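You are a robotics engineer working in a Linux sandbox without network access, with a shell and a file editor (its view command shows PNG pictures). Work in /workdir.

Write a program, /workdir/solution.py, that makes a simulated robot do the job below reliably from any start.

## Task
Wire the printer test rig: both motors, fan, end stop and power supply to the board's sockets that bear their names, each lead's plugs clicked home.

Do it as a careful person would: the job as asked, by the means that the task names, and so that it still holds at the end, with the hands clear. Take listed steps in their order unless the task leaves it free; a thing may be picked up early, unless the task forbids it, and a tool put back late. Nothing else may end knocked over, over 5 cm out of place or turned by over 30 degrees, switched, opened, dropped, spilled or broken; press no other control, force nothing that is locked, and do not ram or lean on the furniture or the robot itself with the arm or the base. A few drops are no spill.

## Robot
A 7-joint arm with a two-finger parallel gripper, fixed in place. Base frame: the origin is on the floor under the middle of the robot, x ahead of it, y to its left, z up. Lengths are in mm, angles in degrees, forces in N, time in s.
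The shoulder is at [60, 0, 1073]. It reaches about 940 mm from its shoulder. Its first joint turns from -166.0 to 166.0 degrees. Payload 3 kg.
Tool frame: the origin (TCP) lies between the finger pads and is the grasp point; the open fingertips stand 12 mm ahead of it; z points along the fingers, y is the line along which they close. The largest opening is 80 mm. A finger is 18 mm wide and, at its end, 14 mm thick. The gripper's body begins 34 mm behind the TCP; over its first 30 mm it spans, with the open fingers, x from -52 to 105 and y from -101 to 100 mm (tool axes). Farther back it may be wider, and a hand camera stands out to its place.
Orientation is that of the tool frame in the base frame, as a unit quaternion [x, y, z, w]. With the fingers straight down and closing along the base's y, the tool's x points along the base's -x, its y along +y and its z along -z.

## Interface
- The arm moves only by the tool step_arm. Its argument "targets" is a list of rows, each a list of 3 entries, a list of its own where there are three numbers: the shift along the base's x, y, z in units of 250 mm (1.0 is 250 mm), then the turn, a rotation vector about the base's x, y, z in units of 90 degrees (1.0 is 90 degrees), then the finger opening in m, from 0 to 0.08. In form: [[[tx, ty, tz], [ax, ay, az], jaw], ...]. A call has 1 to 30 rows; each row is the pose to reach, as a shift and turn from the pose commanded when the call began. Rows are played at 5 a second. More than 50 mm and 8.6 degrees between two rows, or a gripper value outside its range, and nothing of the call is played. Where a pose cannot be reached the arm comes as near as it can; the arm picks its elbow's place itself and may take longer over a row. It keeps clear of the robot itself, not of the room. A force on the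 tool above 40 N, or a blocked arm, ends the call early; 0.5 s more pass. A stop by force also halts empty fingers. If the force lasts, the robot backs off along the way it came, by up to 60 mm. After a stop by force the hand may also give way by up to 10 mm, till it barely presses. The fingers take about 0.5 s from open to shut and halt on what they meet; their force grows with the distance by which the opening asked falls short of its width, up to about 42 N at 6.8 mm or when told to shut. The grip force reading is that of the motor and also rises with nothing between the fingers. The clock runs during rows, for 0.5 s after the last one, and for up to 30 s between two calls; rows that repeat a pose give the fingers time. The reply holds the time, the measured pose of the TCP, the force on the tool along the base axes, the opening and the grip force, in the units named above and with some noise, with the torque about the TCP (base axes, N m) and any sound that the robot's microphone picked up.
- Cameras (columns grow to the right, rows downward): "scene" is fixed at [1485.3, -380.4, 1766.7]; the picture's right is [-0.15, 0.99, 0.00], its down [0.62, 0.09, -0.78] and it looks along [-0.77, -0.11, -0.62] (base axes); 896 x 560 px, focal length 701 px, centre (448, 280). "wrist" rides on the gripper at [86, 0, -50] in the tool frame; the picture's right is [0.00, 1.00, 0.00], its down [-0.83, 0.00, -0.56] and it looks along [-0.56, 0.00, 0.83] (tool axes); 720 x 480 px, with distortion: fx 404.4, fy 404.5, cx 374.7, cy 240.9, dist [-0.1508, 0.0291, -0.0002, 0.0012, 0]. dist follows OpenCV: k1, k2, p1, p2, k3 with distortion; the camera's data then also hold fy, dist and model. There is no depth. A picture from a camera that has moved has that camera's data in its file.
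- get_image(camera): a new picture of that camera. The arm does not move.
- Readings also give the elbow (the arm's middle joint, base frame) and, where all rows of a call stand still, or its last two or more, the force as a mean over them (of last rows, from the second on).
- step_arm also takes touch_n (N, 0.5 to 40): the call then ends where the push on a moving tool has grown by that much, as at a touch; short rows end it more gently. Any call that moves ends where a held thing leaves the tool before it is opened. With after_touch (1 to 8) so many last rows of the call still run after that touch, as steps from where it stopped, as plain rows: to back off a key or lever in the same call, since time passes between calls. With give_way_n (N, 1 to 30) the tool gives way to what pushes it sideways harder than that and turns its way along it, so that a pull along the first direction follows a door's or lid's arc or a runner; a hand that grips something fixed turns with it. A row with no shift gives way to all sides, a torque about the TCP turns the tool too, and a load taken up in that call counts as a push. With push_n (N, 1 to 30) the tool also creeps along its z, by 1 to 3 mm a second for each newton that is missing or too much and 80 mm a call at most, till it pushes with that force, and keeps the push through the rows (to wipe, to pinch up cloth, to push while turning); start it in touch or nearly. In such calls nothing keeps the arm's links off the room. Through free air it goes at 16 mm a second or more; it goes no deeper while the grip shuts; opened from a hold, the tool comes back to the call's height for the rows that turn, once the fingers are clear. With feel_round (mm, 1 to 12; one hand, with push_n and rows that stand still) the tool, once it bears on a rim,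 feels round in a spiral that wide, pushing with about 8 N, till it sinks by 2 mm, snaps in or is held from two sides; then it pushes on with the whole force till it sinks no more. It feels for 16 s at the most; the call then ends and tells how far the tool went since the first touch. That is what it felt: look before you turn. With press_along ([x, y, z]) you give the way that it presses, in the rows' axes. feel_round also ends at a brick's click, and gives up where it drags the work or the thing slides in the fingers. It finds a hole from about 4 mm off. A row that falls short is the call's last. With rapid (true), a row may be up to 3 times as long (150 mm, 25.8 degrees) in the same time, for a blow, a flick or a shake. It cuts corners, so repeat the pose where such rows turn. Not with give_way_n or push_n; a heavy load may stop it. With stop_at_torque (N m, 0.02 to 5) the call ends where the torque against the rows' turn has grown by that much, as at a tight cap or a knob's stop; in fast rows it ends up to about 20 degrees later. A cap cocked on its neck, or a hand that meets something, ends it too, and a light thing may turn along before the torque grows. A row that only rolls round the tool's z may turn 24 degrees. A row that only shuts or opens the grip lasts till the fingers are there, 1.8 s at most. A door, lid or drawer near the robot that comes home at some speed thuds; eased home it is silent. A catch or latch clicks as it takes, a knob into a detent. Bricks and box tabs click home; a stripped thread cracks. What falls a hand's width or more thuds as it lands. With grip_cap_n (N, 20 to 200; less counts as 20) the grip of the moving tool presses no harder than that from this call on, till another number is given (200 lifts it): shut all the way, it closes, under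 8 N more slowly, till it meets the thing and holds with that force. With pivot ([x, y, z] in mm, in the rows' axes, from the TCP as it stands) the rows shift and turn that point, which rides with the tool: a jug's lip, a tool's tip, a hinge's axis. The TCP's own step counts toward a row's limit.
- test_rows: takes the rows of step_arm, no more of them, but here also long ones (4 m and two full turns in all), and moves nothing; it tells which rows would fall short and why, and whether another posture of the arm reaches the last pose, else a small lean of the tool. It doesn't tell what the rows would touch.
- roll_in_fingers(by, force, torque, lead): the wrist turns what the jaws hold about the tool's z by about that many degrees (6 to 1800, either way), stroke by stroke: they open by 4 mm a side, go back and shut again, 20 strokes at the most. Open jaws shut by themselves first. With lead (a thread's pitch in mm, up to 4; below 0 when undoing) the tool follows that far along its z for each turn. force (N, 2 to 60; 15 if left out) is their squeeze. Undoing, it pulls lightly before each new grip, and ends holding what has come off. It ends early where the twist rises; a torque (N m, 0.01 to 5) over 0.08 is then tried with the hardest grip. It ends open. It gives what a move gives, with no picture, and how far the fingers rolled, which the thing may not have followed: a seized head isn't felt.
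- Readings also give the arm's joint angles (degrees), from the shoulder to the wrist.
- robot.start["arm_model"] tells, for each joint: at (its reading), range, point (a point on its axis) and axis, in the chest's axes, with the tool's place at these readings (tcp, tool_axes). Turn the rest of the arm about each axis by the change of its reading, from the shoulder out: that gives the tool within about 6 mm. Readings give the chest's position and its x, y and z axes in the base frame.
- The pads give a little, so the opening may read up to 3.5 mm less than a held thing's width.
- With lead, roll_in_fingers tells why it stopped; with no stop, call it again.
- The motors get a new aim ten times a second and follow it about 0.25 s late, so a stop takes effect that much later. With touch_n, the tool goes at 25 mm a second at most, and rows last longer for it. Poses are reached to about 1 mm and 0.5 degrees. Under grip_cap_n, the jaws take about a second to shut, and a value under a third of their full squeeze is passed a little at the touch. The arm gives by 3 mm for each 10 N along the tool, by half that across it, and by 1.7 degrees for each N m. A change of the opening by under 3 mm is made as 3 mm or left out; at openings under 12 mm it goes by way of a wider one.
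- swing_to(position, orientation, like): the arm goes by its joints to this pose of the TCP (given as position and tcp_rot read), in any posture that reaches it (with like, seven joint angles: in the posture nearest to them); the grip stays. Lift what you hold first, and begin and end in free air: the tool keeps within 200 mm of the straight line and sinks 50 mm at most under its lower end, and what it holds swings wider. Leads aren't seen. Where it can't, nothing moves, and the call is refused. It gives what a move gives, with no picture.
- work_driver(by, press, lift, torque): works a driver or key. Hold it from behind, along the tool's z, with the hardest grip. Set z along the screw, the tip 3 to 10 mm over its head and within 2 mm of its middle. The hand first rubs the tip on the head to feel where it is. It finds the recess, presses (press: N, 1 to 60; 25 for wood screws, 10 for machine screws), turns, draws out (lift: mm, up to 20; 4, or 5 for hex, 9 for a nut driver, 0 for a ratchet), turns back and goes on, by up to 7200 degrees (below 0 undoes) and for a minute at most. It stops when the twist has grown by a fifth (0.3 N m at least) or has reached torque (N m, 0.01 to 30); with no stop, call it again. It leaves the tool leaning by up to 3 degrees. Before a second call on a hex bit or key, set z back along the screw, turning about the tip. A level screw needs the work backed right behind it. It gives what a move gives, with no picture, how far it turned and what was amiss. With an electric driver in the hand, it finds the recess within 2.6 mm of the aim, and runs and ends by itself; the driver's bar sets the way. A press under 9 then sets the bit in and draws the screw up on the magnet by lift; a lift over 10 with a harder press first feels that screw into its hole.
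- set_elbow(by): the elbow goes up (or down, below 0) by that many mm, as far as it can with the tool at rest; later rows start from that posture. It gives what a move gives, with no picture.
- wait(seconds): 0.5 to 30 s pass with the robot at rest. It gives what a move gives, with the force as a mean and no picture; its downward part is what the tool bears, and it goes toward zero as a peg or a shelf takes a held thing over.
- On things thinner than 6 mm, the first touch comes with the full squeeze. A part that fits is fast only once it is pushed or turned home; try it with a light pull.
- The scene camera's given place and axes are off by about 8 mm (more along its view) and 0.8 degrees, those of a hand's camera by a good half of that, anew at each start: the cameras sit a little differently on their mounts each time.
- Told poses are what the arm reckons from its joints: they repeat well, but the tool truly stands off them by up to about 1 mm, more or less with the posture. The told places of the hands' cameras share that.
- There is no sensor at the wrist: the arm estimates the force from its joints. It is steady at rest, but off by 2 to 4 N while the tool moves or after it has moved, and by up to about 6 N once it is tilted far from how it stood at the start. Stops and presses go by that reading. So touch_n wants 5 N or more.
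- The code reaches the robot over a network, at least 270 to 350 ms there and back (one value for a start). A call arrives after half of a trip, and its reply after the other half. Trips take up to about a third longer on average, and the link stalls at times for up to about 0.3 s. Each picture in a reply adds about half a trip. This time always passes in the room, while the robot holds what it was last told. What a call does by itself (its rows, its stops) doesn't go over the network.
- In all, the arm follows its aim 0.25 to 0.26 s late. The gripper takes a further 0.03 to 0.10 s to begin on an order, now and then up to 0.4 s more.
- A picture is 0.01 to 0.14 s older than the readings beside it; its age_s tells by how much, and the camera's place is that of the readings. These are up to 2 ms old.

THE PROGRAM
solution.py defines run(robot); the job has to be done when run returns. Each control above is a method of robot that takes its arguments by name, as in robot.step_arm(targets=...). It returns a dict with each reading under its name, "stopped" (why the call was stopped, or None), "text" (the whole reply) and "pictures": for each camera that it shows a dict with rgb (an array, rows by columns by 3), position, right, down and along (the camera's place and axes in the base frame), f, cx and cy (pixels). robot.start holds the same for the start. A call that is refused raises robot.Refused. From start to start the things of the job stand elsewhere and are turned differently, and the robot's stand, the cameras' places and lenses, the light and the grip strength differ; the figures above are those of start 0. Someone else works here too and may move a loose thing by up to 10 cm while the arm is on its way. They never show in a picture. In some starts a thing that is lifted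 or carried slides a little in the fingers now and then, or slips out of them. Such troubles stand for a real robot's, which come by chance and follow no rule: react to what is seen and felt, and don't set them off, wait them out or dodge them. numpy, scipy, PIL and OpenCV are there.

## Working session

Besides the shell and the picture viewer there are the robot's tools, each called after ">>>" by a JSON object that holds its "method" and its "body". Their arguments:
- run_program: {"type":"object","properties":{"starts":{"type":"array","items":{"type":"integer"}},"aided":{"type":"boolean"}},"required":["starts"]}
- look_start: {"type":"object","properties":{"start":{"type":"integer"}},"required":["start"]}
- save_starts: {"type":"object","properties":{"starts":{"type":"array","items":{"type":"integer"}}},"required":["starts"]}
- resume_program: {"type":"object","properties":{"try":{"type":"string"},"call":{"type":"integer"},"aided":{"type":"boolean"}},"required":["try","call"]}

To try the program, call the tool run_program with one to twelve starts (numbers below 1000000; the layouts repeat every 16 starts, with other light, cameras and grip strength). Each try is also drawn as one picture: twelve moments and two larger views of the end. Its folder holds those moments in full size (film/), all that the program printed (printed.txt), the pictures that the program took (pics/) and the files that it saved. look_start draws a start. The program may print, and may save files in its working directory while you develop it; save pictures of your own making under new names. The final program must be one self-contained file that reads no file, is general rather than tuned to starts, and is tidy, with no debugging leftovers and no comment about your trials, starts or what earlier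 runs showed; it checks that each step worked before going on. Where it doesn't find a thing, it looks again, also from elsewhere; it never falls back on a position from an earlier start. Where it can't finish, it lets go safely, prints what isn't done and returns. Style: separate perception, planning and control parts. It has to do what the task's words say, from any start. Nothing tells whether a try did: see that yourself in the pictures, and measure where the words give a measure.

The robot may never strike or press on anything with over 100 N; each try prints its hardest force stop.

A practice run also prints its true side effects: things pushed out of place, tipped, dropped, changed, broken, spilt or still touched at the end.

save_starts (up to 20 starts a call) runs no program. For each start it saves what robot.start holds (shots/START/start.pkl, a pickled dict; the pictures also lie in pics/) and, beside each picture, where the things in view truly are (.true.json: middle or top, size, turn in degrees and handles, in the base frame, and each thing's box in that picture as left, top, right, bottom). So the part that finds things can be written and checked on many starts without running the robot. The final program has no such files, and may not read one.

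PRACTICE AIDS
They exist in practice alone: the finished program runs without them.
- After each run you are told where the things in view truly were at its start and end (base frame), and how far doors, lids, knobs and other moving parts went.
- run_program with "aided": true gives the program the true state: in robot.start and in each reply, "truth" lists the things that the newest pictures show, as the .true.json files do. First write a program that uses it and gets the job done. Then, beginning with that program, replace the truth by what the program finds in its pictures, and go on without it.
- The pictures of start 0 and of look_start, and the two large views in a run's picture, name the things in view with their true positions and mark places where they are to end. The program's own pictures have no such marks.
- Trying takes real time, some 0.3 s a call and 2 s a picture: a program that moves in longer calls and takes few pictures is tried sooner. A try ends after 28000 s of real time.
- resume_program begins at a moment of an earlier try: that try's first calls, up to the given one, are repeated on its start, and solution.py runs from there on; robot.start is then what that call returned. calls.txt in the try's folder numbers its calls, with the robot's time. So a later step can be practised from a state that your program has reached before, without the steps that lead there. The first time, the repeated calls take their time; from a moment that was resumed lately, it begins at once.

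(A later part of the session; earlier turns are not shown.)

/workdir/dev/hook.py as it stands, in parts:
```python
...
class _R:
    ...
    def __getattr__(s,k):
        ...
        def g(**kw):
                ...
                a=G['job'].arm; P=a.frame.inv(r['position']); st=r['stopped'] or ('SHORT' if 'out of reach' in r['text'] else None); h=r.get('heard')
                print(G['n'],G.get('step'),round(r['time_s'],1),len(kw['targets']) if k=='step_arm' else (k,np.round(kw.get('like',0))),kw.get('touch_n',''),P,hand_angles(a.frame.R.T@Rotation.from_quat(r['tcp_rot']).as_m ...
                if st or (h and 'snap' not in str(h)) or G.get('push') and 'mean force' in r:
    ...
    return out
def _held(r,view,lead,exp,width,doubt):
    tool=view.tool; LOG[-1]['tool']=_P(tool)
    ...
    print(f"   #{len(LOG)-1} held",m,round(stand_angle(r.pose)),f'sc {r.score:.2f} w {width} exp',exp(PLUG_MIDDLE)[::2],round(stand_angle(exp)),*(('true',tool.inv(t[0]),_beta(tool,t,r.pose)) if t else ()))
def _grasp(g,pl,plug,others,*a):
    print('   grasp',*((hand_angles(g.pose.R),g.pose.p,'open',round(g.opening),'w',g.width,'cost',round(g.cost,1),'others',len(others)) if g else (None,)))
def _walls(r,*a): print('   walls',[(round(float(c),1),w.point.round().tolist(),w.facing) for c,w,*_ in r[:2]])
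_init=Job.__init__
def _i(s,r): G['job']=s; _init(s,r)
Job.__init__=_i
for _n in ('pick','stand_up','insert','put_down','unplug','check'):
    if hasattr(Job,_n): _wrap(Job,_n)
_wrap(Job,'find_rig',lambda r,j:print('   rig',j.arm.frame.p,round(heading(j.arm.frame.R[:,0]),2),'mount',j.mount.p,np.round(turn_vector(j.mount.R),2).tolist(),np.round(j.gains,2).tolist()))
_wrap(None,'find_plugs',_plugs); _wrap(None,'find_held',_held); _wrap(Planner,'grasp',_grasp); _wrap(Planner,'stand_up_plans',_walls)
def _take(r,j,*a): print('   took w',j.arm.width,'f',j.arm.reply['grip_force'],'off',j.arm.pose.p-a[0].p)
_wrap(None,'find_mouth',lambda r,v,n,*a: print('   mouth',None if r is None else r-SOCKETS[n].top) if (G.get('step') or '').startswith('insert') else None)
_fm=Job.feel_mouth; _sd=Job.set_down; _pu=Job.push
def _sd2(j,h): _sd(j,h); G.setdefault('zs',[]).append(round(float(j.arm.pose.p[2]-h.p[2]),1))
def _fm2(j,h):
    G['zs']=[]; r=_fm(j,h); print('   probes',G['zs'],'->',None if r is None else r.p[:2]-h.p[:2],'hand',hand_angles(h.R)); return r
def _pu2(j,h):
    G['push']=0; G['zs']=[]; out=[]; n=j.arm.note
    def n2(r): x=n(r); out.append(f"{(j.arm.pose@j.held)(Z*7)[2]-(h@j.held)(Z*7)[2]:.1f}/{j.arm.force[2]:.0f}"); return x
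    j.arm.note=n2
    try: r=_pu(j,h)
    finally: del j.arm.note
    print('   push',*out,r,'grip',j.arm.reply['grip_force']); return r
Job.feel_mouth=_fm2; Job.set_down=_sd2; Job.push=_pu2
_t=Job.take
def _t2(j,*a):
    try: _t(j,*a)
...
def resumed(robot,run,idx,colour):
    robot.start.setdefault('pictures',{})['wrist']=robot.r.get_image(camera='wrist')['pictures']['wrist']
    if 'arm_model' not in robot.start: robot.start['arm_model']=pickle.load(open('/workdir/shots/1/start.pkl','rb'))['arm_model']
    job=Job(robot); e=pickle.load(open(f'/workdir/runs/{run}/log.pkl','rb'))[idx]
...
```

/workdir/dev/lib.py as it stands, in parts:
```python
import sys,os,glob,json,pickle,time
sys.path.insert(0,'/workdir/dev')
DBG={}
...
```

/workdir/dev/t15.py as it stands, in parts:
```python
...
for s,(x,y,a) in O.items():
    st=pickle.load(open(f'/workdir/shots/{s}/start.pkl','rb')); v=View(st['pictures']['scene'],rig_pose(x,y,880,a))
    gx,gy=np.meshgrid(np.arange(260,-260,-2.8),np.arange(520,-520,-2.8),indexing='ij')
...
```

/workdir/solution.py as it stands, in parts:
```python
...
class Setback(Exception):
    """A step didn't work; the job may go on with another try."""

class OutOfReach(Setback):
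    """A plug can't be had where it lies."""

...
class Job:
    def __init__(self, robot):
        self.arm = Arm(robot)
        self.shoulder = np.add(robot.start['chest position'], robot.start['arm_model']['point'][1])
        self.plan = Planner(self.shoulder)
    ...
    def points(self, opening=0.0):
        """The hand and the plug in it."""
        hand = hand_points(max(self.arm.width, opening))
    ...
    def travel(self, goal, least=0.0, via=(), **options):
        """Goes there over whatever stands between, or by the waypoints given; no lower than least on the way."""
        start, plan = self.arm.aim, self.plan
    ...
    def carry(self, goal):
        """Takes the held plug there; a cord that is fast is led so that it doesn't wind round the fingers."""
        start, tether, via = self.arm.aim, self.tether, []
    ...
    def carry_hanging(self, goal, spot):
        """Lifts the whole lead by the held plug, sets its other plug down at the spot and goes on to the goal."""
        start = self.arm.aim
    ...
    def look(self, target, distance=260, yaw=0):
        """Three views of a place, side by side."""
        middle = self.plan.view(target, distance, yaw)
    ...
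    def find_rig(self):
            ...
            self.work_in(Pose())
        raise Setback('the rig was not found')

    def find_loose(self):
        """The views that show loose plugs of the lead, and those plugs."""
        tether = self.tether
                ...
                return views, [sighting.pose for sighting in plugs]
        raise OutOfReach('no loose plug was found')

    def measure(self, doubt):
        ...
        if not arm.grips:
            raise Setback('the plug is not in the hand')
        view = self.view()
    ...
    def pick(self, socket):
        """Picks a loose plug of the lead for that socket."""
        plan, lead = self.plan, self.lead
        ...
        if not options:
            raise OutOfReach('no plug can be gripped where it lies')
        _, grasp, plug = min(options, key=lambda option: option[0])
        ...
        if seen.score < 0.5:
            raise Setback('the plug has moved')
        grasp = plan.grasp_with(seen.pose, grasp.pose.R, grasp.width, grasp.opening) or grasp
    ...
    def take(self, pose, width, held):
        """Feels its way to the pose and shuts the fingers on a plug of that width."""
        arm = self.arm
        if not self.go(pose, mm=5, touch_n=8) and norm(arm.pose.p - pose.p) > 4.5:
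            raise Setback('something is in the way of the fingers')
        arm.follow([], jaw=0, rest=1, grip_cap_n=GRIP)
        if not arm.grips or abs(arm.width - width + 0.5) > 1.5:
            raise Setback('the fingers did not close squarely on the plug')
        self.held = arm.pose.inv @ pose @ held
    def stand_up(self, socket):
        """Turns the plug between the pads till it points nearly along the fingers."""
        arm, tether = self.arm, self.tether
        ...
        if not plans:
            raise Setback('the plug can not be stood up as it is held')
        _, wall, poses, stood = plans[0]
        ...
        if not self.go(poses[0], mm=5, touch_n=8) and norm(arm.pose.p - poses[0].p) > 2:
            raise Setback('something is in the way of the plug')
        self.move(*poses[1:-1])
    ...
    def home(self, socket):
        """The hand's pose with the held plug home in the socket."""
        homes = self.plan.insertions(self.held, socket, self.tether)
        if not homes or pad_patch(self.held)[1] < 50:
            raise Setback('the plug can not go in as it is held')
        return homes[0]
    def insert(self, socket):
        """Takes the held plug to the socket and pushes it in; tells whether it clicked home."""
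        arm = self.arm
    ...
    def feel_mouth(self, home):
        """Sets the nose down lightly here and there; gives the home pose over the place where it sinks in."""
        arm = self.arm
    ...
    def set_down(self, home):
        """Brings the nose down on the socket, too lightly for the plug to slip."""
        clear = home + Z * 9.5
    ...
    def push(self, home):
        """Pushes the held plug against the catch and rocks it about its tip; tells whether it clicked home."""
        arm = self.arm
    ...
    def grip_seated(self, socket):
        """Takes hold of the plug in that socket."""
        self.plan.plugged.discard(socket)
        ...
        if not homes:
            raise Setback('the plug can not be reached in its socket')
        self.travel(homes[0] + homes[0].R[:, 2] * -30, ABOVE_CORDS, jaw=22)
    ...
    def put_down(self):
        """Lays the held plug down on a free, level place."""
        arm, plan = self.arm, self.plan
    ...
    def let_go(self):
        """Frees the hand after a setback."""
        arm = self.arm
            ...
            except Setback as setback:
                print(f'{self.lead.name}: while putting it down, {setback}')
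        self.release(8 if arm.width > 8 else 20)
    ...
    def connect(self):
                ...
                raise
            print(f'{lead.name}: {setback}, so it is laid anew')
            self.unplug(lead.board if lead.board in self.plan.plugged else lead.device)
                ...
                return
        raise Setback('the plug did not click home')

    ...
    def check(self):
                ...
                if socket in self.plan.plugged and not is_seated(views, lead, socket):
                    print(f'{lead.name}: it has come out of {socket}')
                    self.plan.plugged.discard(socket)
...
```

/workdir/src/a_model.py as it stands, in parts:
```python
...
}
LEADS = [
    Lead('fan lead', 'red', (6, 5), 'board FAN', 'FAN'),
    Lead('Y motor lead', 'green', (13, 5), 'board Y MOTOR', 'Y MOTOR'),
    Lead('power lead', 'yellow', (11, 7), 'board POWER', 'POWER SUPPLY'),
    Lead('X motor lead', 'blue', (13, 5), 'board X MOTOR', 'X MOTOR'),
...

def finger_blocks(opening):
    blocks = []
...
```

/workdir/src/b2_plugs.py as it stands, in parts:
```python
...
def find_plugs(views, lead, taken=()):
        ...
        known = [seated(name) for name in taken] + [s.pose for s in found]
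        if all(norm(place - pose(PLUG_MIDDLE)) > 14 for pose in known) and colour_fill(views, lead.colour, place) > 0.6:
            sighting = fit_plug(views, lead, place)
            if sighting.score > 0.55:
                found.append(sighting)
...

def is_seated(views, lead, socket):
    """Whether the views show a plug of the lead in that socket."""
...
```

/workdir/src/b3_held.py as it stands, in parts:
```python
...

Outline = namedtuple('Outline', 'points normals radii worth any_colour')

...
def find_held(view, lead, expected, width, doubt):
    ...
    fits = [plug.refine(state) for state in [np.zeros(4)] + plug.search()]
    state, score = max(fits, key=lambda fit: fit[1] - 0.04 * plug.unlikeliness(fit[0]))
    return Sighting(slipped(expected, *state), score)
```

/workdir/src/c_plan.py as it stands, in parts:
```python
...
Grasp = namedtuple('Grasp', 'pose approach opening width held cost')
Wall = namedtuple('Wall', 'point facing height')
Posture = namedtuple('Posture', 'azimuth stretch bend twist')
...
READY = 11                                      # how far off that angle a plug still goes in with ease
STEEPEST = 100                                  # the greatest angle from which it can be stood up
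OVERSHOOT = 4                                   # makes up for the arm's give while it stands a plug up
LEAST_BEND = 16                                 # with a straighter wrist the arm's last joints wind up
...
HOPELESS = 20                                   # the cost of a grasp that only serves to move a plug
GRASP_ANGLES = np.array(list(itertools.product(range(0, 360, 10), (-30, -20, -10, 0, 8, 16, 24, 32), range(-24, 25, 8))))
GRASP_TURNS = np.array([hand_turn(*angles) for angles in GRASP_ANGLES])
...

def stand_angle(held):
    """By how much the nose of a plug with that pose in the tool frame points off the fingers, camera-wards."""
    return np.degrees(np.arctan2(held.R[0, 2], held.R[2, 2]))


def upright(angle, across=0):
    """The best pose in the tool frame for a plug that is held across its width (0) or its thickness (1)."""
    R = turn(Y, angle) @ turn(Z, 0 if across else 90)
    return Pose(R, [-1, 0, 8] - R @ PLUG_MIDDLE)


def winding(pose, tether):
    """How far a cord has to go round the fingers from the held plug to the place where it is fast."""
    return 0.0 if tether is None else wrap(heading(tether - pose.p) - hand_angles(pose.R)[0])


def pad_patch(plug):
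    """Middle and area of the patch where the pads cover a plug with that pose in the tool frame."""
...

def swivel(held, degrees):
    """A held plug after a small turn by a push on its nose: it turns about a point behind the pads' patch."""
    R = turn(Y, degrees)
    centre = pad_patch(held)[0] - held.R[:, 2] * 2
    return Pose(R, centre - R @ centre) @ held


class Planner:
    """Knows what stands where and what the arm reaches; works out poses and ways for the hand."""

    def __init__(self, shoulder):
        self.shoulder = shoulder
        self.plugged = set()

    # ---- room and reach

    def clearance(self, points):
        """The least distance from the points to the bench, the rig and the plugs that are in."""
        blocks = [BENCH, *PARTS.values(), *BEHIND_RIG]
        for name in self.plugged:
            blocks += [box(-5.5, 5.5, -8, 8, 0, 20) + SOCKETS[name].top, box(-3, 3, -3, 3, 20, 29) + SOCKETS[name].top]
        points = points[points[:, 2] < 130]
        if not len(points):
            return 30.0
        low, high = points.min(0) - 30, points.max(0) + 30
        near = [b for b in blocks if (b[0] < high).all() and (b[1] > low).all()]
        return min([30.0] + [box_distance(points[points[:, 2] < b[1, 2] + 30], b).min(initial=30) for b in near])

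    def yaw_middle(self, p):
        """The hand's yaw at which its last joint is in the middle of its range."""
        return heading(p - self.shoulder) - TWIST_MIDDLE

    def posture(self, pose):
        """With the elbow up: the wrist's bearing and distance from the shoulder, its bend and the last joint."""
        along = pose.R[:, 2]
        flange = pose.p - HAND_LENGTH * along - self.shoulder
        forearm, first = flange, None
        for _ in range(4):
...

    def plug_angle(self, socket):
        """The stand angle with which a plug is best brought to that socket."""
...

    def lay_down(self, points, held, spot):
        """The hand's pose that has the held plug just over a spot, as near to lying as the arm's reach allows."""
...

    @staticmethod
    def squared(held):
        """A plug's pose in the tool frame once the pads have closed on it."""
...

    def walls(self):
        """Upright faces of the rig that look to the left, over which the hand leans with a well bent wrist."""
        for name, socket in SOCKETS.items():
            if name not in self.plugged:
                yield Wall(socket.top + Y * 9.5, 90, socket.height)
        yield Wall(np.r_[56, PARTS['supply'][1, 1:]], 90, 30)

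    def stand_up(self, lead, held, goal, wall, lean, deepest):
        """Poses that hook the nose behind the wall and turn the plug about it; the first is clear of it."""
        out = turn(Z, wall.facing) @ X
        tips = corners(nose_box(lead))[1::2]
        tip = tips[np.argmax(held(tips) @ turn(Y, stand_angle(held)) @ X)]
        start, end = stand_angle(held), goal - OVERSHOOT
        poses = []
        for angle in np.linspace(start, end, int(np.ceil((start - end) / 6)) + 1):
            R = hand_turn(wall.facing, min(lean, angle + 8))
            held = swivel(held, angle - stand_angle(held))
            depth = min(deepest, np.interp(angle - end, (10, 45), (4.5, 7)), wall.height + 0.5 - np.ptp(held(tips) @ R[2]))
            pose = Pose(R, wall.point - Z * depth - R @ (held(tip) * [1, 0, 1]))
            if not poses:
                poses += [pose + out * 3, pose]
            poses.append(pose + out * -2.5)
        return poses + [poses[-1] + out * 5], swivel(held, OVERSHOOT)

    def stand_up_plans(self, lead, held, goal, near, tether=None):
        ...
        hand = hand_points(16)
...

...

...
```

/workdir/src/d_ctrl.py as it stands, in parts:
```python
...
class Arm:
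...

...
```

```bash
cd /workdir; cp -r src dev/src_027; cat > dev/e1.py <<'E'
import sys; sys.path.insert(0,'/workdir/dev')
from ed import *
sub('a',"""LEADS = [
    Lead('fan lead', 'red', (6, 5), 'board FAN', 'FAN'),
    Lead('Y motor lead', 'green', (13, 5), 'board Y MOTOR', 'Y MOTOR'),
""","""# In this order no cord comes to lie over a socket that is still to be filled.
LEADS = [
    Lead('Y motor lead', 'green', (13, 5), 'board Y MOTOR', 'Y MOTOR'),
    Lead('fan lead', 'red', (6, 5), 'board FAN', 'FAN'),
""")
sub('a','''def finger_blocks(opening):''','''def stand_angle(held):
    """By how much the nose of a plug with that pose in the tool frame points off the fingers, camera-wards."""
    return np.degrees(np.arctan2(held.R[0, 2], held.R[2, 2]))


def pad_patch(held):
    """Middle and area of the patch where the pads cover a plug with that pose in the tool frame."""
    x, z = np.meshgrid(np.arange(-8.5, 9), np.arange(-10.5, 12))
    patch = np.c_[x.ravel(), np.zeros(x.size), z.ravel()]
    patch = patch[box_distance(held.inv(patch + [0, held(PLUG_MIDDLE)[1], 0]), PLUG_BODY) <= 0]
    return (patch.mean(0) if len(patch) else np.zeros(3)), len(patch)


def finger_blocks(opening):''')
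between('c','def stand_angle(held):','def upright(','')
between('c','def pad_patch(plug):','class Planner:','''def swivel(held, degrees):
    """A held plug after a small turn by a push on its nose: it turns about a point behind the pads' patch."""
    R = turn(Y, degrees)
    centre = pad_patch(held)[0] - Z * 3
    return Pose(R, centre - R @ centre) @ held


class Swing:
    """How the hand turns a held plug about its nose, which is hooked behind a wall that looks along y."""

    def __init__(self, lead, held, goal, wall, lean):
        self.wall, self.turns, self.tips, self.depths, self.plugs = wall, [], [], [], []
        nose = corners(nose_box(lead))[1::2]
        tip = nose[np.argmax(held(nose) @ turn(Y, stand_angle(held)) @ X)]
        start, end = stand_angle(held), goal - OVERSHOOT
        for angle in np.linspace(start, end, max(2, int((start - end) / 4) + 2)):
            R = hand_turn(90, np.interp(angle - end, (0, 50), (min(lean, end + 6), lean)))
            held = swivel(held, angle - stand_angle(held))
            self.turns.append(R)
            self.plugs.append(held)
            self.tips.append(held(tip) * [1, 0, 1])
            self.depths.append(min(np.interp(angle - end, (10, 45), (5, 7)), wall.height - np.ptp(held(nose) @ R[2])))
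        self.last = len(self.turns) - 1

    def pose(self, step, ahead=0):
        """The hand's pose that pushes the plug on by some steps, yet stays as low as the step that it is at."""
        k = min(step + ahead, self.last)
        R = self.turns[k]
        aside, down = R @ self.tips[k], R @ self.tips[step] + Z * self.depths[step]
        return Pose(R, self.wall.point - [*aside[:2], down[2]])

    def step_at(self, pose):
        """How many steps the wall must have turned the plug with the hand at that pose."""
        return max(0, int((pose(self.tips)[:, 1] < self.wall.point[1] + 0.4).sum()) - 1)


''')
sub('c',"Wall = namedtuple('Wall', 'point facing height')","Wall = namedtuple('Wall', 'point height')")
sub('c',"STEEPEST = 100 ","STEEPEST = 105 ")
sub('c',"OVERSHOOT = 4                                   # makes up for the arm's give while it stands a plug up","OVERSHOOT = 2                                   # makes up for the pads' give while a plug is stood up")
sub('c',"GRASP_ANGLES =","""# Level places within a cord's length of each socket, where the lead's other plug can wait.
PARKING = {
    'board Y MOTOR': [(80, 126, 41)], 'Y MOTOR': [(50, -180, 0)],
    'board FAN': [(80, 126, 41)], 'FAN': [(55, -225, 0)],
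    'board POWER': [(50, 222, 0), (90, 130, 41)], 'POWER SUPPLY': [(45, 245, 0)],
    'board X MOTOR': [(55, -225, 0), (-5, -220, 0)], 'X MOTOR': [(85, 135, 41)],
    'board END STOP': [(50, -200, 0), (-10, -195, 0)], 'END STOP': [(35, -245, 0)],
}
GRASP_ANGLES =""")
between('c','    def lay_down(','    @staticmethod\n    def squared','''    def lay_down(self, points, held, spot, cord):
        """The hand's pose that has the held plug just over a spot: nearly lying, its tail to where its cord goes."""
        flat, yaw = float(np.clip(stand_angle(held) - 90, -30, 30)), heading(cord - spot)
        choices = sorted(itertools.product(range(-150, 151, 15), range(0, 61, 5)), key=lambda c: abs(c[0]) + 2 * c[1])
        poses = [Pose(hand_turn(yaw + aside, flat + more), spot) for aside, more in choices if flat + more <= 40]
        lowered = []
        for pose in sorted(poses, key=lambda pose: max(0.0, self.strain(pose)))[:40]:
            pose = pose + (Z * 25 - pose.R @ held(PLUG_MIDDLE))
            for _ in range(6):
                pose = pose + Z * (1.5 - self.clearance(pose(points)))
            lowered.append(pose)
            if pose(held(corners(PLUG_BODY)))[:, 2].min() < spot[2] + 9:
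                return pose
        return min(lowered, key=lambda pose: pose.p[2])

''')
between('c','    def walls(self):','    # ---- plugging in','''    def walls(self):
        """Upright faces of the rig that look to the left, over which the hand leans with a well bent wrist."""
        for name, socket in SOCKETS.items():
            if name not in self.plugged:
                yield Wall(socket.top + Y * 9.5, socket.height)
        yield Wall(np.r_[56, PARTS['supply'][1, 1:]], 30)

    def swing(self, lead, held, socket, near):
        """The best way to stand up a plug that is near that place for that socket, or None."""
        hand, goal, tether = hand_points(16), self.plug_angle(socket), self.tether(lead)
        found = []
        for wall in self.walls():
            for lean in (48, 42, 36, 31):
                slant = stand_angle(held) - lean
                if slant > 64 or (lean == 48 and slant < 48):
                    continue
                swing = Swing(lead, held, goal, wall, lean)
                poses = [swing.pose(0) + [0, 3, 15]] + [swing.pose(k) for k in range(swing.last, -1, -3)] + [swing.pose(0)]
                poses += [swing.pose(k, 3) for k in range(0, swing.last, 3)]
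                wound = abs(winding(poses[1], tether))
                if tether is not None and norm((poses[0].p - tether)[:2]) + wound / 4 > CORD_LENGTH - 55:
                    break
                strain = max(self.strain(pose) for pose in poses[::2])
                if strain > 1 or min(swing.depths) < 2.5 or any(self.clearance(pose(hand)) < 0.8 for pose in poses):
                    continue
                detour = norm((wall.point - near)[:2]) + (0 if tether is None else norm((wall.point - SOCKETS[socket].top)[:2]))
                cost = detour / 70 + max(0, slant - 45) / 5 + 7 - max(swing.depths) + 3 * max(0, strain) + max(0, wound - 150) / 10
                found.append((cost, swing))
        return min(found, key=lambda f: f[0])[1] if found else None

    def layings(self, lead):
        """The sockets that may take the lead's first plug, each with a place for the second one to wait."""
        found = []
        for first, second in ((lead.board, lead.device), (lead.device, lead.board)):
            self.plugged.add(first)
            if first == lead.board or self.swing(lead, upright(85), second, SOCKETS[first].top):
                found += [(first, np.array(spot, float)) for spot in PARKING[first]]
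            self.plugged.discard(first)
        return found

''')
sub('c','''    def plug_angle(self, socket):''','''    def plain_joints(self, pose):
        """About the joint angles for that pose with the elbow up and the shoulder not wound."""
        azimuth, _, bend, twist = self.posture(pose)
        return [azimuth, 0, 0, 110, 0, bend, twist]

    def plug_angle(self, socket):''')
# perception
sub('b2','''        if all(norm(place - pose(PLUG_MIDDLE)) > 14 for pose in known) and colour_fill(views, lead.colour, place) > 0.6:
            sighting = fit_plug(views, lead, place)
            if sighting.score > 0.55:''','''        if all(norm(place - pose(PLUG_MIDDLE)) > 14 for pose in known) and colour_fill(views, lead.colour, place) > 0.6:
            sighting = fit_plug(views, lead, place)
            if sighting.score > 0.55 and all(norm(sighting.pose(PLUG_MIDDLE) - pose(PLUG_MIDDLE)) > 11 for pose in known):''')
between('b2','def is_seated(',None,'''def socket_state(views, lead, socket):
    """What the views show of a socket: 'filled' with a plug of the lead, 'empty', or 'hidden'."""
    body = seated(socket)(skin(box(-5, 5, -3, 3, -17, -6), 3))
    views = [view for view in views if view.shows(body).all() and view.sample(view.free, body).min() > 0.5]
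    if sum(find_mouth(view, socket, Pose(), 2) is not None for view in views) > 1:
        return 'empty'
    fills = [view.sample(view.colour(lead.colour), body).mean() for view in views]
    return 'filled' if len(views) > 1 and np.median(fills) > 0.45 else 'hidden'
''')
sub('b3','''    state, score = max(fits, key=lambda fit: fit[1] - 0.04 * plug.unlikeliness(fit[0]))
    return Sighting(slipped(expected, *state), score)''','''    fits = [fit for fit in fits if can_be_held(slipped(expected, *fit[0]))] or [(np.zeros(4), 0.0)]
    state, score = max(fits, key=lambda fit: fit[1] - 0.04 * plug.unlikeliness(fit[0]))
    return Sighting(slipped(expected, *state), score)''')
sub('b3','''Outline = namedtuple(''','''def can_be_held(held):
    return pad_patch(held)[1] > 35 and -130 < stand_angle(held) < 130


Outline = namedtuple(''')
# control
sub('d',"self.jaw = float(jaw)","self.jaw = float(np.clip(jaw, 0, 80))")
sub('d','''    def picture(self''','''    def change_posture(self, joints):
        """Keeps the hand's pose and takes the posture that is nearest to those joint angles, if there is a way."""
        try:
            self.note(self.robot.swing_to(position=list(self.reply['position']), orientation=list(self.reply['tcp_rot']),
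                                          like=[float(angle) for angle in joints]))
        except self.robot.Refused:
            pass
        self.aim = self.pose

    def picture(self''')
E
python3 dev/e1.py; cat > src/e_job.py <<'E'


class Setback(Exception):
    """A step didn't work; the job may go on with another try."""


class OutOfReach(Setback):
    """A plug can't be had where it lies."""


SEARCH = [(40, 300, 0), (40, -330, 0), (40, 0, 20), (40, -480, 0), (40, 450, 0), (140, 260, 0), (140, -300, 0)]
ABOVE_CORDS = 200                               # the fingertips pass over the wired leads from this height on
HANGING = np.array([33, 0, -205.0])             # where a lead's other plug hangs from a level hand with no yaw
TRIES = 14
GRIP = 32                                       # N: holds a plug against its socket's catch, yet lets it swivel
# Where the nose feels for a socket's mouth, off the aim: the camera is least sure along its line of sight.
PROBES = [(0, 0), (2, 0), (-2, 0), (4, 0), (-4, 0), (1, 1.6), (1, -1.6), (-1.5, 1.6), (-1.5, -1.6), (6, 0), (-6, 0)]
# The push (N) and the plug's tilt, try by try: the catch only takes a plug that is straight to a few degrees.
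PUSHES = [(16, 0), (16, 4), (16, -4), (17, 8), (17, -8), (20, 0), (20, 5), (20, -5), (20, 12), (20, -12)]


class Job:
    def __init__(self, robot):
        self.arm = Arm(robot)
        self.shoulder = np.add(robot.start['chest position'], robot.start['arm_model']['point'][1])
        self.plan = Planner(self.shoulder)
        self.tool_from_camera = camera_pose(robot.start['pictures']['wrist']).inv @ self.arm.pose
        self.mount, self.gains = Pose(), np.ones(3)
        self.lead = LEADS[0]                    # the lead that is being wired
        self.held = None                        # the pose of its plug in the tool frame
        self.places = {}                        # where a lead's loose plug was last seen or put
        self.search = list(SEARCH)              # where else to look, the last place that had a lead first
        self.layings = Counter()                # how often a lead's second plug has been set down to wait
        self.missed = []                        # the grasps that have failed
        self.pops = 0                           # the plugs that were heard coming out and are accounted for

    @property
    def tether(self):
        return self.plan.tether(self.lead)

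    def points(self, opening=0.0):
        """The hand and the plug in it."""
        hand = hand_points(max(self.arm.width, opening))
        return hand if self.held is None else np.concatenate([hand, self.held(plug_points(self.lead))])

    # ---- moving

    def go(self, *waypoints, mm=45.0, **options):
        poses, last = [], self.arm.aim
        for pose in waypoints:
            if norm(pose.p - last.p) + norm(pose.R - last.R) > 0.01:
                poses += self.plan.between(last, pose, mm)
            last = pose
        return self.arm.follow(poses, **options)

    def move(self, *waypoints, **options):
        if not self.go(*waypoints, **options):
            raise Setback(self.arm.hitch)

    def travel(self, goal, least=0.0, via=(), **options):
        """Goes there over whatever stands between, or by the waypoints given; no lower than least on the way."""
        start, plan = self.arm.aim, self.plan
        points = self.points(options.get('jaw', 0))
        if not via and norm(goal.p - start.p) + norm(turn_vector(goal.R @ start.R.T)) < 50:
            self.move(*plan.way(start, goal, points, least), **options)
        else:
            way = [*via, goal] if via else plan.way(plan.level(start), plan.level(goal), points, least)
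            self.move(*map(plan.level, [start, *way]), goal, **options)

    def carry(self, goal):
        """Takes the held plug there; a cord that is fast is led so that it doesn't wind round the fingers."""
        start, tether, via = self.arm.aim, self.tether, []
        if tether is not None and (norm((goal.p - start.p)[:2]) > 50 or abs(winding(goal, tether) - winding(start, tether)) > 180):
            yaw = hand_angles(goal.R)[0]
            over = Pose(hand_turn(yaw), tether + turn(Z, yaw) @ [-50, 0, 145])
            via = [start + Z * max(0, 105 - start.p[2]), over, goal + Z * max(0, 125 - goal.p[2])]
        self.travel(goal, via=via, mm=30)

    def carry_hanging(self, goal, spot):
        """Lifts the whole lead by the held plug, sets its other plug down at the spot and goes on to the goal."""
        start = self.arm.aim
        low = Pose(goal.R, spot - turn(Z, hand_angles(goal.R)[0]) @ HANGING)
        crossing = self.plan.plugged and start.p[1] * low.p[1] < 0
        up, over = (Pose(pose.R, [*pose.p[:2], (ABOVE_CORDS - 20 if crossing else 100) - HANGING[2]]) for pose in (start, low))
        self.travel(self.plan.level(over), via=[up], mm=35, rest=5)
        way = goal.p - low.p
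        arc = [low + way * [np.sin(a), np.sin(a), 1 - np.cos(a)] for a in np.linspace(0, np.pi / 2, 14, endpoint=False)]
        self.travel(goal, via=arc, mm=25)
        self.places[self.lead] = spot

    def unwind(self):
        """The shoulder winds up over many moves; this sets it straight again, high above the rig."""
        arm, plan = self.arm, self.plan
        high = plan.level(Pose(DOWN, [-40, np.clip(arm.aim.p[1], -200, 200), 330]))
        joints, bearing = arm.reply['joint angles'], plan.posture(arm.aim).azimuth + heading(arm.frame.R[:, 0])
        if abs(joints[0] - bearing) > 65 or abs(joints[2]) > 75:
            self.travel(high, ABOVE_CORDS)
            arm.change_posture(plan.plain_joints(high) + np.eye(7)[0] * heading(arm.frame.R[:, 0]))

    # ---- looking

    def view(self):
        arm = self.arm
        view = View(arm.picture(), arm.frame, self.mount, self.gains)
        view.add_hand(arm.frame.inv @ view.told @ self.tool_from_camera, arm.width)
        return view

    def look(self, target, distance=260, yaw=0):
        """Three views of a place, side by side."""
        self.unwind()
        middle = self.plan.view(target, distance, yaw)
        side = middle.R[:, 1] * 75 * (np.sign(middle.R[:, 1] @ (self.arm.aim.p - middle.p)) or 1)
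        poses = [self.plan.eased(pose) for pose in (middle + side, middle, middle + -side)]
        self.travel(poses[0], ABOVE_CORDS, jaw=80)
        views = [self.view()]
        for pose in poses[1:]:
            self.go(pose)
            views.append(self.view())
        return views

    def work_in(self, frame):
        self.arm.work_in(frame)
        self.plan.shoulder = frame.inv(self.shoulder)

    def find_rig(self):
        arm = self.arm
        lookouts = [Pose(hand_turn(yaw), turn(Z, yaw) @ [reach, 0, BENCH_HEIGHT + 370])
                    for reach in (520, 420) for yaw in (0, -35, 35, -70, 70)]
        for lookout in [None] + lookouts:
            if lookout:
                self.go(lookout)
            guess = spot_rig(View(arm.picture() if lookout else arm.robot.start['pictures']['wrist']))
            if guess is None:
                continue
            self.work_in(rig_pose(*guess))
            pictures = []
            for yaw, lean, y in ((-55, 0, -20), (0, -22, 0), (55, 0, 20), (0, 15, 50), (0, 15, -50)):
                self.go(self.plan.view((35, y, 30), 270, yaw, lean), jaw=80, rest=1)
                pictures.append(arm.picture())
            survey = survey_rig(pictures, guess)
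            if survey:
                frame, self.mount, self.gains = survey
                self.work_in(frame)
                return
            self.work_in(Pose())
        raise Setback('the rig was not found')

    def find_loose(self):
        """The views that show loose plugs of the lead, and those plugs."""
        tether = self.tether
        known = [self.places[self.lead]] if self.lead in self.places else []
        around = self.search if tether is None else [tether * [1, 1, 0] + [30, y, 0] for y in (0, 130, -130)]
        for place in known + around:
            if tether is not None and norm((place - tether)[:2]) > CORD_LENGTH:
                continue
            views = self.look(place)
            plugs = find_plugs(views, self.lead, self.plan.plugged)
            if plugs:
                self.search.sort(key=lambda other: other is not place)
                self.places[self.lead] = plugs[0].pose(PLUG_MIDDLE)
                return views, [sighting.pose for sighting in plugs]
        raise OutOfReach('no loose plug was found')

    def measure(self, doubt, *others):
        """Looks how the plug sits between the pads: as expected, as one of the others or, failing that, anyhow."""
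        arm = self.arm
        if not arm.grips:
            raise Setback('the plug is not in the hand')
        view = self.view()
        seen = find_held(view, self.lead, self.held, arm.width, doubt)
        rivals = [find_held(view, self.lead, other, arm.width, doubt) for other in others]
        if max(sighting.score for sighting in [seen] + rivals) < 0.55:
            guesses = [slipped(self.held, 0, 0, 0, angle - stand_angle(self.held)) for angle in (10, 50, 90)]
            rivals += [find_held(view, self.lead, guess, arm.width, 4.0) for guess in guesses]
        self.held = max([seen] + [rival for rival in rivals if rival.score > seen.score + 0.12], key=lambda s: s.score).pose
        return view

    # ---- taking and leaving a plug

    def pick(self, socket):
        """Picks a loose plug of the lead for that socket."""
        plan, lead = self.plan, self.lead
        views, plugs = self.find_loose()
        options = [(plan.grasp(plug, leads_near(views, plug), socket, self.missed), plug) for plug in plugs]
        options = [(grasp.cost + abs(plug.p[1]) / 40, grasp, plug) for grasp, plug in options
                   if grasp and (self.tether is None or grasp.cost < HOPELESS)]
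        if not options:
            raise OutOfReach('no plug can be gripped where it lies')
        _, grasp, plug = min(options, key=lambda option: option[0])
        self.travel(grasp.pose + grasp.approach * -APPROACH, self.arm.aim.p[2], jaw=50)
        seen = refine_plug(views + [self.view()], lead, plug)
        if seen.score < 0.5:
            raise Setback('the plug has moved')
        grasp = plan.grasp_with(seen.pose, grasp.pose.R, grasp.width, grasp.opening) or grasp
        self.move(grasp.pose + grasp.approach * -20, mm=15, jaw=grasp.opening)
        self.missed.append(grasp.pose)
        self.take(grasp.pose, grasp.width, grasp.held)
        self.move(self.arm.aim + Z * 30, mm=15)
        self.measure(2.0)
        self.missed.clear()

    def take(self, pose, width, held):
        """Feels its way to the pose and shuts the fingers on a plug of that width."""
        arm = self.arm
        if not self.go(pose, mm=5, touch_n=8) and norm(arm.pose.p - pose.p) > 4.5:
            raise Setback('something is in the way of the fingers')
        arm.follow([], jaw=0, rest=1, grip_cap_n=GRIP)
        if not arm.grips or abs(arm.width - width + 0.5) > 1.5:
            raise Setback('the fingers did not close squarely on the plug')
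        self.held = arm.pose.inv @ pose @ held

    def release(self, spare=4.5):
        """Lets go and draws the hand out along its fingers and up."""
        arm = self.arm
        arm.follow([Pose(arm.aim.R, arm.pose.p)])
        arm.follow([], jaw=max(arm.width, 11) + spare, rest=1)
        self.held = None
        if arm.aim.p[2] < ABOVE_CORDS:
            self.go(arm.aim + arm.aim.R[:, 2] * -25, mm=12)
            self.go(self.plan.eased(arm.aim + Z * 90), mm=30)

    def grip_seated(self, socket):
        """Takes hold of the plug in that socket."""
        self.plan.plugged.discard(socket)
        held = upright(self.plan.plug_angle(socket))
        homes = self.plan.insertions(held, socket)
        self.plan.plugged.add(socket)
        if not homes:
            raise Setback('the plug can not be reached in its socket')
        self.travel(homes[0] + homes[0].R[:, 2] * -35, ABOVE_CORDS, jaw=23)
        self.take(homes[0], 16, held)

    def unplug(self, socket):
        self.grip_seated(socket)
        pops = self.arm.sounds['pop']
        self.plan.plugged.discard(socket)
        self.move(self.arm.aim + Z * 25, mm=5)
        self.pops += min(1, self.arm.sounds['pop'] - pops)
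        self.measure(1.5)

    def put_down(self):
        """Lays the held plug down on a free, level place."""
        arm, lead, cord = self.arm, self.lead, self.tether
        if cord is None:
            y = self.places.get(lead, arm.aim.p)[1]
            spot = np.array([10, np.copysign(max(abs(y), 240), y), 0])
            cord = spot + [130, np.copysign(50, y), 0]
        else:
            spot = np.array(PARKING[lead.board if lead.board in self.plan.plugged else lead.device][0], float)
        pose = self.plan.lay_down(self.points(24), self.held, spot, cord)
        if self.tether is None and abs(arm.aim.p[1]) < 180:
            self.carry_hanging(pose + Z * 30, cord)
        self.carry(pose + Z * 30)
        self.go(pose, mm=5, touch_n=8)
        self.places[lead] = spot
        self.release(16)

    def let_go(self):
        """Frees the hand after a setback."""
        arm = self.arm
        if arm.grips and self.held is not None:
            try:
                self.move(arm.aim + Z * 15, mm=8)
                self.put_down()
                return
            except Setback as setback:
                print(f'{self.lead.name}: while putting it down, {setback}')
        self.release(8)

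    # ---- standing a plug up and plugging it in

    def stand_up(self, socket):
        """Turns the plug between the pads till it points nearly along the fingers."""
        arm = self.arm
        swing = self.plan.swing(self.lead, self.held, socket, arm.aim.p)
        if not swing:
            raise Setback('the plug can not be stood up as it is held')
        start = swing.pose(0) + Y * 3
        if self.tether is None and norm((start.p - arm.aim.p)[:2]) > 220:
            self.carry_hanging(start + Z * 20, np.array([30, np.sign(start.p[1]) * 250, 0]))
        self.carry(start + Z * 20)
        if not self.go(start, mm=5, touch_n=8) and norm(arm.pose.p - start.p) > 2:
            raise Setback('something is in the way of the plug')
        step, give = 0, 3.0
        for _ in range(swing.last // 2 + 5):
            self.move(swing.pose(step, 3) + Y * -give, mm=4, rest=1)
            step, give = max(step, swing.step_at(arm.pose)), max(0.0, arm.pose.p[1] - arm.aim.p[1])
            if step == swing.last or give > 15:
                break
        clear = Pose(arm.aim.R, arm.pose.p) + Y * 5
        self.move(clear, clear + Z * 20, mm=10)
        before, self.held = self.held, swing.plugs[step]
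        self.measure(1.5, before)

    def home(self, socket):
        """The hand's pose with the held plug home in the socket."""
        homes = self.plan.insertions(self.held, socket, self.tether)
        if not homes:
            raise Setback('the plug can not go in as it is held')
        return homes[0]

    def insert(self, socket, sweep=0):
        """Takes the held plug to the socket and pushes it in; tells whether it clicked home."""
        arm = self.arm
        self.carry(self.home(socket) + Z * 20)
        if sweep:
            self.sweep(self.home(socket), X * sweep)
        mouth = find_mouth(self.measure(1.0), socket, Pose(), 3)
        home = self.home(socket)
        sideways = home.R[:, 1]
        if mouth is not None:
            home = home + sideways * (sideways @ (mouth - SOCKETS[socket].top))
        home = self.feel_mouth(home)
        if home and self.push(home):
            self.plan.plugged.add(socket)
            self.release()
            return True
        self.move(Pose(arm.aim.R, arm.pose.p) + Z * 20, mm=5)
        self.measure(2.5)
        return False

    def sweep(self, home, way):
        """Draws the nose that way close over the socket, which pushes off a cord that lies there."""
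        poses = [home + way * along + Z * up for along, up in ((-22, 30), (-22, 9.5), (22, 9.5), (0, 9.5), (0, 20))]
        if min(self.plan.clearance(pose(self.points())) for pose in poses) > 0.5 and max(map(self.plan.strain, poses)) < 1:
            self.move(*poses, mm=6)

    def feel_mouth(self, home):
        """Sets the nose down lightly here and there; gives the home pose over the place where it sinks in."""
        arm = self.arm
        shifts = np.array(PROBES) @ [np.cross(home.R[:, 1], Z), home.R[:, 1]]
        heights = []
        for shift in shifts:
            self.set_down(home + shift)
            heights.append(arm.pose.p[2])
            if heights[-1] < home.p[2] + 3.6:
                return None
            sunk = np.array(heights) < min(max(heights) - 0.6, min(heights) + 0.6)
            if len(heights) > 2 and sunk.any():
                return home + shifts[:len(sunk)][sunk].mean(0)
        return None

    def set_down(self, home):
        """Brings the nose down on the socket, too lightly for the plug to slip."""
        clear = home + Z * 9.5
        self.move(Pose(home.R, [*self.arm.aim.p[:2], clear.p[2]]), clear, home + Z * 3, mm=3.3, rest=2)

    def push(self, home):
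        """Pushes the held plug against the catch and rocks it about its tip; tells whether it clicked home."""
        arm = self.arm
        snaps = arm.sounds['snap']
        self.set_down(home)
        tip = (arm.aim @ self.held)(Z * NOSE_LENGTH)
        sink = 0.0
        for force, tilt in PUSHES[:1] + PUSHES:
            sink += np.clip((force - arm.force[2]) / 3.8, -1, 3)
            R = turn(home.R[:, 1], tilt)
            self.go(Pose(R, tip - R @ tip) @ (home + Z * 3) + Z * -sink, mm=1.5, rest=2)
            if arm.sounds['snap'] > snaps:
                return True
            if arm.hitch or (arm.pose @ self.held)(Z * NOSE_LENGTH)[2] < tip[2] - 3.5:
                break
        return False

    # ---- the whole job

    def open_ends(self, lead):
        return [name for name in (lead.board, lead.device) if name not in self.plan.plugged]

    def connect(self, anew):
        """Brings one more plug of the lead home; or, to lay the lead anew, takes out the one that is in."""
        lead, plan = self.lead, self.plan
        if anew:
            self.unplug(lead.board if lead.board in plan.plugged else lead.device)
        if self.tether is None:
            layings = plan.layings(lead)
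            socket, parking = layings[self.layings[lead] % len(layings)]
        else:
            socket, parking = self.open_ends(lead)[0], None
        if not anew:
            self.pick(socket)
        for sweep in (0, 1, -1):
            for _ in range(3):
                if stand_angle(self.held) > plan.plug_angle(socket) + READY:
                    self.stand_up(socket)
            if parking is not None:
                self.carry_hanging(self.home(socket) + Z * 20, parking)
                self.layings[lead] += 1
                parking = None
            if self.insert(socket, sweep):
                return
        raise Setback('the plug did not click home')

    def wire(self, lead):
        """Goes on till both plugs are home; where the second one fails and fails, the lead is laid anew."""
        self.lead, failures = lead, 0
        for _ in range(TRIES):
            if not self.open_ends(lead):
                return
            try:
                self.connect(self.tether is not None and failures >= 3)
                failures = 0
            except Setback as setback:
                print(f'{lead.name}: {setback}')
                failures = 0 if self.tether is None else failures + (3 if isinstance(setback, OutOfReach) else 1)
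                self.let_go()
            if self.arm.sounds['pop'] > self.pops:
                self.check()

    def feels_plug(self, socket):
        """Whether the fingers find a plug in that socket; where they can't get to it, it is taken to be there."""
        try:
            self.grip_seated(socket)
        except Setback:
            pass
        empty = self.arm.width < 9
        self.release()
        return not empty

    def check(self):
        """Looks which plugs are still in their sockets, and feels for those that are in doubt."""
        popped = self.arm.sounds['pop'] > self.pops
        self.pops = self.arm.sounds['pop']
        views = self.look((35, 0, 30), 290)
        for lead in LEADS:
            for socket in sorted({lead.board, lead.device} & self.plan.plugged):
                state = socket_state(views, lead, socket)
                if (state == 'empty' or (state == 'hidden' and popped)) and not self.feels_plug(socket):
                    print(f'{lead.name}: it has come out of {socket}')
                    self.plan.plugged.discard(socket)

    def wire_all(self):
        self.find_rig()
        for _ in range(4):
            try:
                for lead in LEADS:
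                    self.wire(lead)
                self.check()
            except Setback as setback:
                print(f'The check was cut short: {setback}')
                self.let_go()
                continue
            if len(self.plan.plugged) == len(SOCKETS):
                break
        self.go(self.plan.level(Pose(self.arm.aim.R, [*self.arm.aim.p[:2], ABOVE_CORDS + 60])))


def run(robot):
    job = Job(robot)
    try:
        job.wire_all()
    except (Setback, robot.Refused) as trouble:
        print(f'Stopped: {trouble}')
        job.let_go()
    undone = [f'{lead.name} at {socket}' for lead in LEADS for socket in job.open_ends(lead)]
    print('Not done: ' + ', '.join(undone) if undone else 'All ten plugs have clicked home.')
E
python3 - <<'E'
import sys; sys.path.insert(0,'/workdir/dev')
from ed import *
between('h',"def _walls(","_init=Job","""def _walls(r,*a):
    if (G.get('step') or '').startswith('stand'): print('   wall',r and (r.wall.point.round().tolist(),round(hand_angles(r.turns[0])[1]),round(r.depths[0],1),r.last)); G['sw']=[]
_sa=Swing.step_at
def _sa2(s,p):
    k=_sa(s,p); a=G['job'].arm; G.setdefault('sw',[]).append(f"{k}/{p.p[1]-a.aim.p[1]:.0f}/{a.force[1]:.0f}"); return k
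Swing.step_at=_sa2
_me=Job.measure
def _me2(j,*a):
    if G.get('sw'): print('   swing',*G.pop('sw'))
    G['fits']=[]; v=_me(j,*a); m=j.held(PLUG_MIDDLE); LOG[-1]['tool']=_P(v.tool); ex,sc,d=G['fits'][0][0],[f[1].score for f in G['fits'] if f[1].pose is j.held][0],a[0]
    LOG[-1]['held']=(j.lead.colour,_P(ex),_P(j.held),d,sc); t=min(_truth(j.lead.colour),key=lambda t:norm(t[0]-v.tool.p),default=None)
    print(f"   #{len(LOG)-1} held",m[::2],round(stand_angle(j.held)),'sc',*[f'{f[1].score:.2f}'+(f'@{stand_angle(f[1].pose):.0f}' if len(G['fits'])>1 else '') for f in G['fits']],f'w {j.arm.width:.0f} exp',ex(PLUG_MIDDLE)[::2],round(stand_angle(ex)),*(('true',v.tool.inv(t[0])[::2],_beta(v.tool,t,j.held)) if t else ()))
    return v
Job.measure=_me2
_tr=Job.travel
def _tr2(j,*a,**k):
    _tr(j,*a,**k)
    if k.get('rest')==5 and HANG:
        v=j.view(); print(f"   #{len(LOG)-1} hanging",[t[0]-j.arm.pose.p for t in _truth(j.lead.colour) if norm(t[0]-j.arm.pose.p)>30],hand_angles(j.arm.pose.R))
Job.travel=_tr2; HANG=1
_cp=Arm.change_posture
def _cp2(a,j): o=np.round(a.reply['joint angles']); _cp(a,j); print('   posture',o,'->',np.round(a.reply['joint angles']))
Arm.change_posture=_cp2
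""")
between('h',"def _held(","def _grasp(","def _held(r,view,lead,exp,width,doubt): G['fits'].append((exp,r))\n")
sub('h',"'stand_up_plans'","'swing'")
sub('h',"_wrap(None,'find_plugs',_plugs)","_wrap(None,'socket_state',lambda r,v,l,s: r=='filled' or print('   state',s,r)); _wrap(None,'find_plugs',_plugs)")
E
dev/mk.sh; cat > dev/t16.py <<'E'
from lib import *
O={0:(494,-361,-44),1:(712,6,0),4:(514,-4,0),5:(518,-110,0),3:(669,-106,0),14:(710,93,0)}
for s,(x,y,a) in O.items():
    P=Planner(rig_pose(x,y,880,a).inv([60,0,1073])); print('start',s); t=time.time()
    for l in LEADS:
        out=[[f for f,_ in P.layings(l)]]
        for k,sock in enumerate((l.board,l.device)):
            near=np.array(PARKING[l.board][0] if k else (30,300 if l.colour in('red','green') else -300,0),float)
            for b,ac in ((90,0),(104,0),(90,1)):
                h=upright(b,ac)+[4,0,-1.5+5*ac]
                w=P.swing(l,h,sock,near); out.append(w and f"{w.wall.point[0]:.0f},{w.wall.point[1]:.0f}L{hand_angles(w.turns[0])[1]:.0f}d{w.depths[0]:.0f}")
            P.plugged.add(sock)
        print(' ',l.colour,len(out[0]),out[0][-1],*out[1:])
    print(round(time.time()-t))
E
cd dev; python3 t16.py
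```

```text
1746 solution.py
start 0
  green 1 board Y MOTOR 56,164L31d7 None 56,164L42d7 None None 63,-94L42d5
  red 1 board FAN 56,164L31d7 None 56,164L42d7 63,-94L31d7 None 63,-94L42d7
  yellow 2 board POWER -1,-118L42d7 None -1,-118L42d5 56,164L42d7 56,164L42d7 56,164L42d7
  blue 2 board X MOTOR -1,-118L31d7 None -1,-118L42d3 None None -1,-118L42d3
  white 2 board END STOP -1,-118L36d7 None -1,-118L42d6 -1,-118L36d7 None -1,-118L42d6
8
start 1
  green 1 board Y MOTOR None None 56,164L42d7 None None 63,-94L42d5
  red 1 board FAN None None 56,164L42d7 None None 63,-94L42d7
  yellow 2 board POWER -1,-118L42d7 56,164L42d7 -1,-118L42d5 56,164L42d7 56,164L42d7 56,164L42d7
  blue 2 board X MOTOR None None -1,-118L42d3 None None -1,-118L42d3
  white 2 board END STOP -1,-118L36d7 None -1,-118L42d6 -1,-118L36d7 None -1,-118L42d6
7
start 4
  green 1 board Y MOTOR 56,164L31d7 None 56,164L42d7 83,-28L31d5 None 63,-94L42d5
  red 1 board FAN 56,164L31d7 None 56,164L42d7 63,-94L31d7 None 63,-94L42d7
  yellow 2 board POWER -1,-118L42d7 None -1,-118L42d5 56,164L42d7 None 56,164L42d7
  blue 2 board X MOTOR -1,-118L31d7 None -1,-118L42d3 -1,-118L31d7 None -1,-118L42d3
  white 2 board END STOP -1,-118L36d7 None -1,-118L42d6 -1,-118L36d7 None -1,-118L42d6
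7
start 5
  green 1 board Y MOTOR 56,164L31d7 None 56,164L42d7 None None 63,-94L42d5
  red 1 board FAN 56,164L31d7 None 56,164L42d7 63,-94L31d7 None 63,-94L42d7
  yellow 2 board POWER -1,-118L42d7 None -1,-118L42d5 56,164L42d7 None 56,164L42d7
  blue 2 board X MOTOR -1,-118L31d7 None -1,-118L42d3 -1,-118L31d7 None -1,-118L42d3
  white 2 board END STOP -1,-118L36d7 None -1,-118L42d6 -1,-118L36d7 None -1,-118L42d6
8
start 3
  green 1 board Y MOTOR 56,164L31d7 None 56,164L42d7 None None 63,-94L42d5
  red 1 board FAN 56,164L31d7 None 56,164L42d7 None None 63,-94L42d7
  yellow 2 board POWER -1,-118L42d7 None -1,-118L42d5 56,164L42d7 56,164L42d7 56,164L42d7
  blue 2 board X MOTOR None None -1,-118L42d3 None None -1,-118L42d3
  white 2 board END STOP -1,-118L36d7 None -1,-118L42d6 -1,-118L31d7 None -1,-118L42d6
7
start 14
  green 1 board Y MOTOR None None 56,164L42d7 None None 63,-94L42d5
  red 1 board FAN None None 56,164L42d7 None None 63,-94L42d7
  yellow 2 board POWER -1,-118L42d7 56,164L42d7 -1,-118L42d5 56,164L42d7 56,164L42d7 56,164L42d7
  blue 2 board X MOTOR None None -1,-118L42d3 None None -1,-118L42d3
  white 2 board END STOP -1,-118L36d7 None -1,-118L42d6 -1,-118L36d7 None -1,-118L42d6
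7
```

```bash
cd /workdir/dev; cat > t17.py <<'E'
from lib import *
P=Planner(rig_pose(712,6,880,0).inv([60,0,1073])); hand=hand_points(16)
for wall in list(P.walls())[-1:]+[w for w in P.walls() if w.point[1] in(-118.5,-94.5,-28.5)]:
  for b,lean in ((90,36),(90,42),(104,42)):
    h=upright(b,0)+[4,0,-1.5]; sw=Swing(LEADS[0],h,21,wall,lean); o=[]
    for k in range(0,sw.last+1,3):
        for p in (sw.pose(k),sw.pose(k,3)):
            c=P.clearance(p(hand)); q=min(hand[::3],key=lambda q:P.clearance(p(q)[None])) if c<.8 else None
            o.append(f'{c:.1f}'+('' if q is None else str(q.round().astype(int))))
    print(wall.point,b,lean,*o)
E
python3 t17.py
```

```text
[ 56. 164.  41.] 90 36 1.0 1.0 1.0 1.0 1.0 1.0 1.0 0.3[104 -15 -53] 1.0 1.8 3.2 3.4 3.6 3.6
[ 56. 164.  41.] 90 42 1.0 1.0 1.0 1.0 1.0 1.0 1.0 0.1[104 -15 -53] 1.0 1.8 3.1 3.4 3.6 3.6
[ 56. 164.  41.] 104 42 1.0 1.0 1.0 1.0 1.0 1.0 1.0 1.0 1.0 0.3[104 -15 -53] 1.0 1.0 1.2 2.6 3.2 3.3
[  -0.8 -118.5   24. ] 90 36 6.9 5.0 6.4 4.0 5.3 2.3 4.1 0.3[9 8 3] 1.9 1.8 3.2 3.4 3.6 3.6
[  -0.8 -118.5   24. ] 90 42 3.2 3.2 5.7 3.9 4.6 2.1 3.6 0.1[9 8 3] 1.9 1.8 3.1 3.4 3.6 3.6
[  -0.8 -118.5   24. ] 104 42 -0.6[104 -15 -53] -0.6[104 -15 -53] 2.3 2.3 4.9 3.1 4.3 1.6 3.4 0.3[9 8 3] 1.2 1.1 2.4 2.6 3.2 3.3
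[ 63.2 -94.5  24. ] 90 36 2.7 2.7 5.4 4.0 5.3 2.3 4.1 0.3[9 8 3] 1.9 1.8 3.2 3.4 3.6 3.6
[ 63.2 -94.5  24. ] 90 42 3.2 3.2 5.7 3.9 4.6 2.1 3.6 0.1[9 8 3] 1.9 1.8 3.1 3.4 3.6 3.6
[ 63.2 -94.5  24. ] 104 42 -0.6[104 -15 -53] -0.6[104 -15 -53] 2.3 2.3 4.9 3.1 4.3 1.6 3.4 0.3[9 8 3] 1.2 1.1 2.4 2.6 3.2 3.3
[ 83.  -28.5  60. ] 90 36 3.7 3.7 5.9 5.0 5.5 2.7 4.1 0.3[9 8 3] 1.9 1.8 3.2 3.4 3.6 3.6
[ 83.  -28.5  60. ] 90 42 4.7 5.1 6.5 4.2 4.7 2.3 3.6 0.1[9 8 3] 1.9 1.8 3.1 3.4 3.6 3.6
[ 83.  -28.5  60. ] 104 42 1.2 2.7 4.4 4.5 5.9 4.1 4.4 1.8 3.4 0.3[9 8 3] 1.2 1.1 2.4 2.6 3.2 3.3
```

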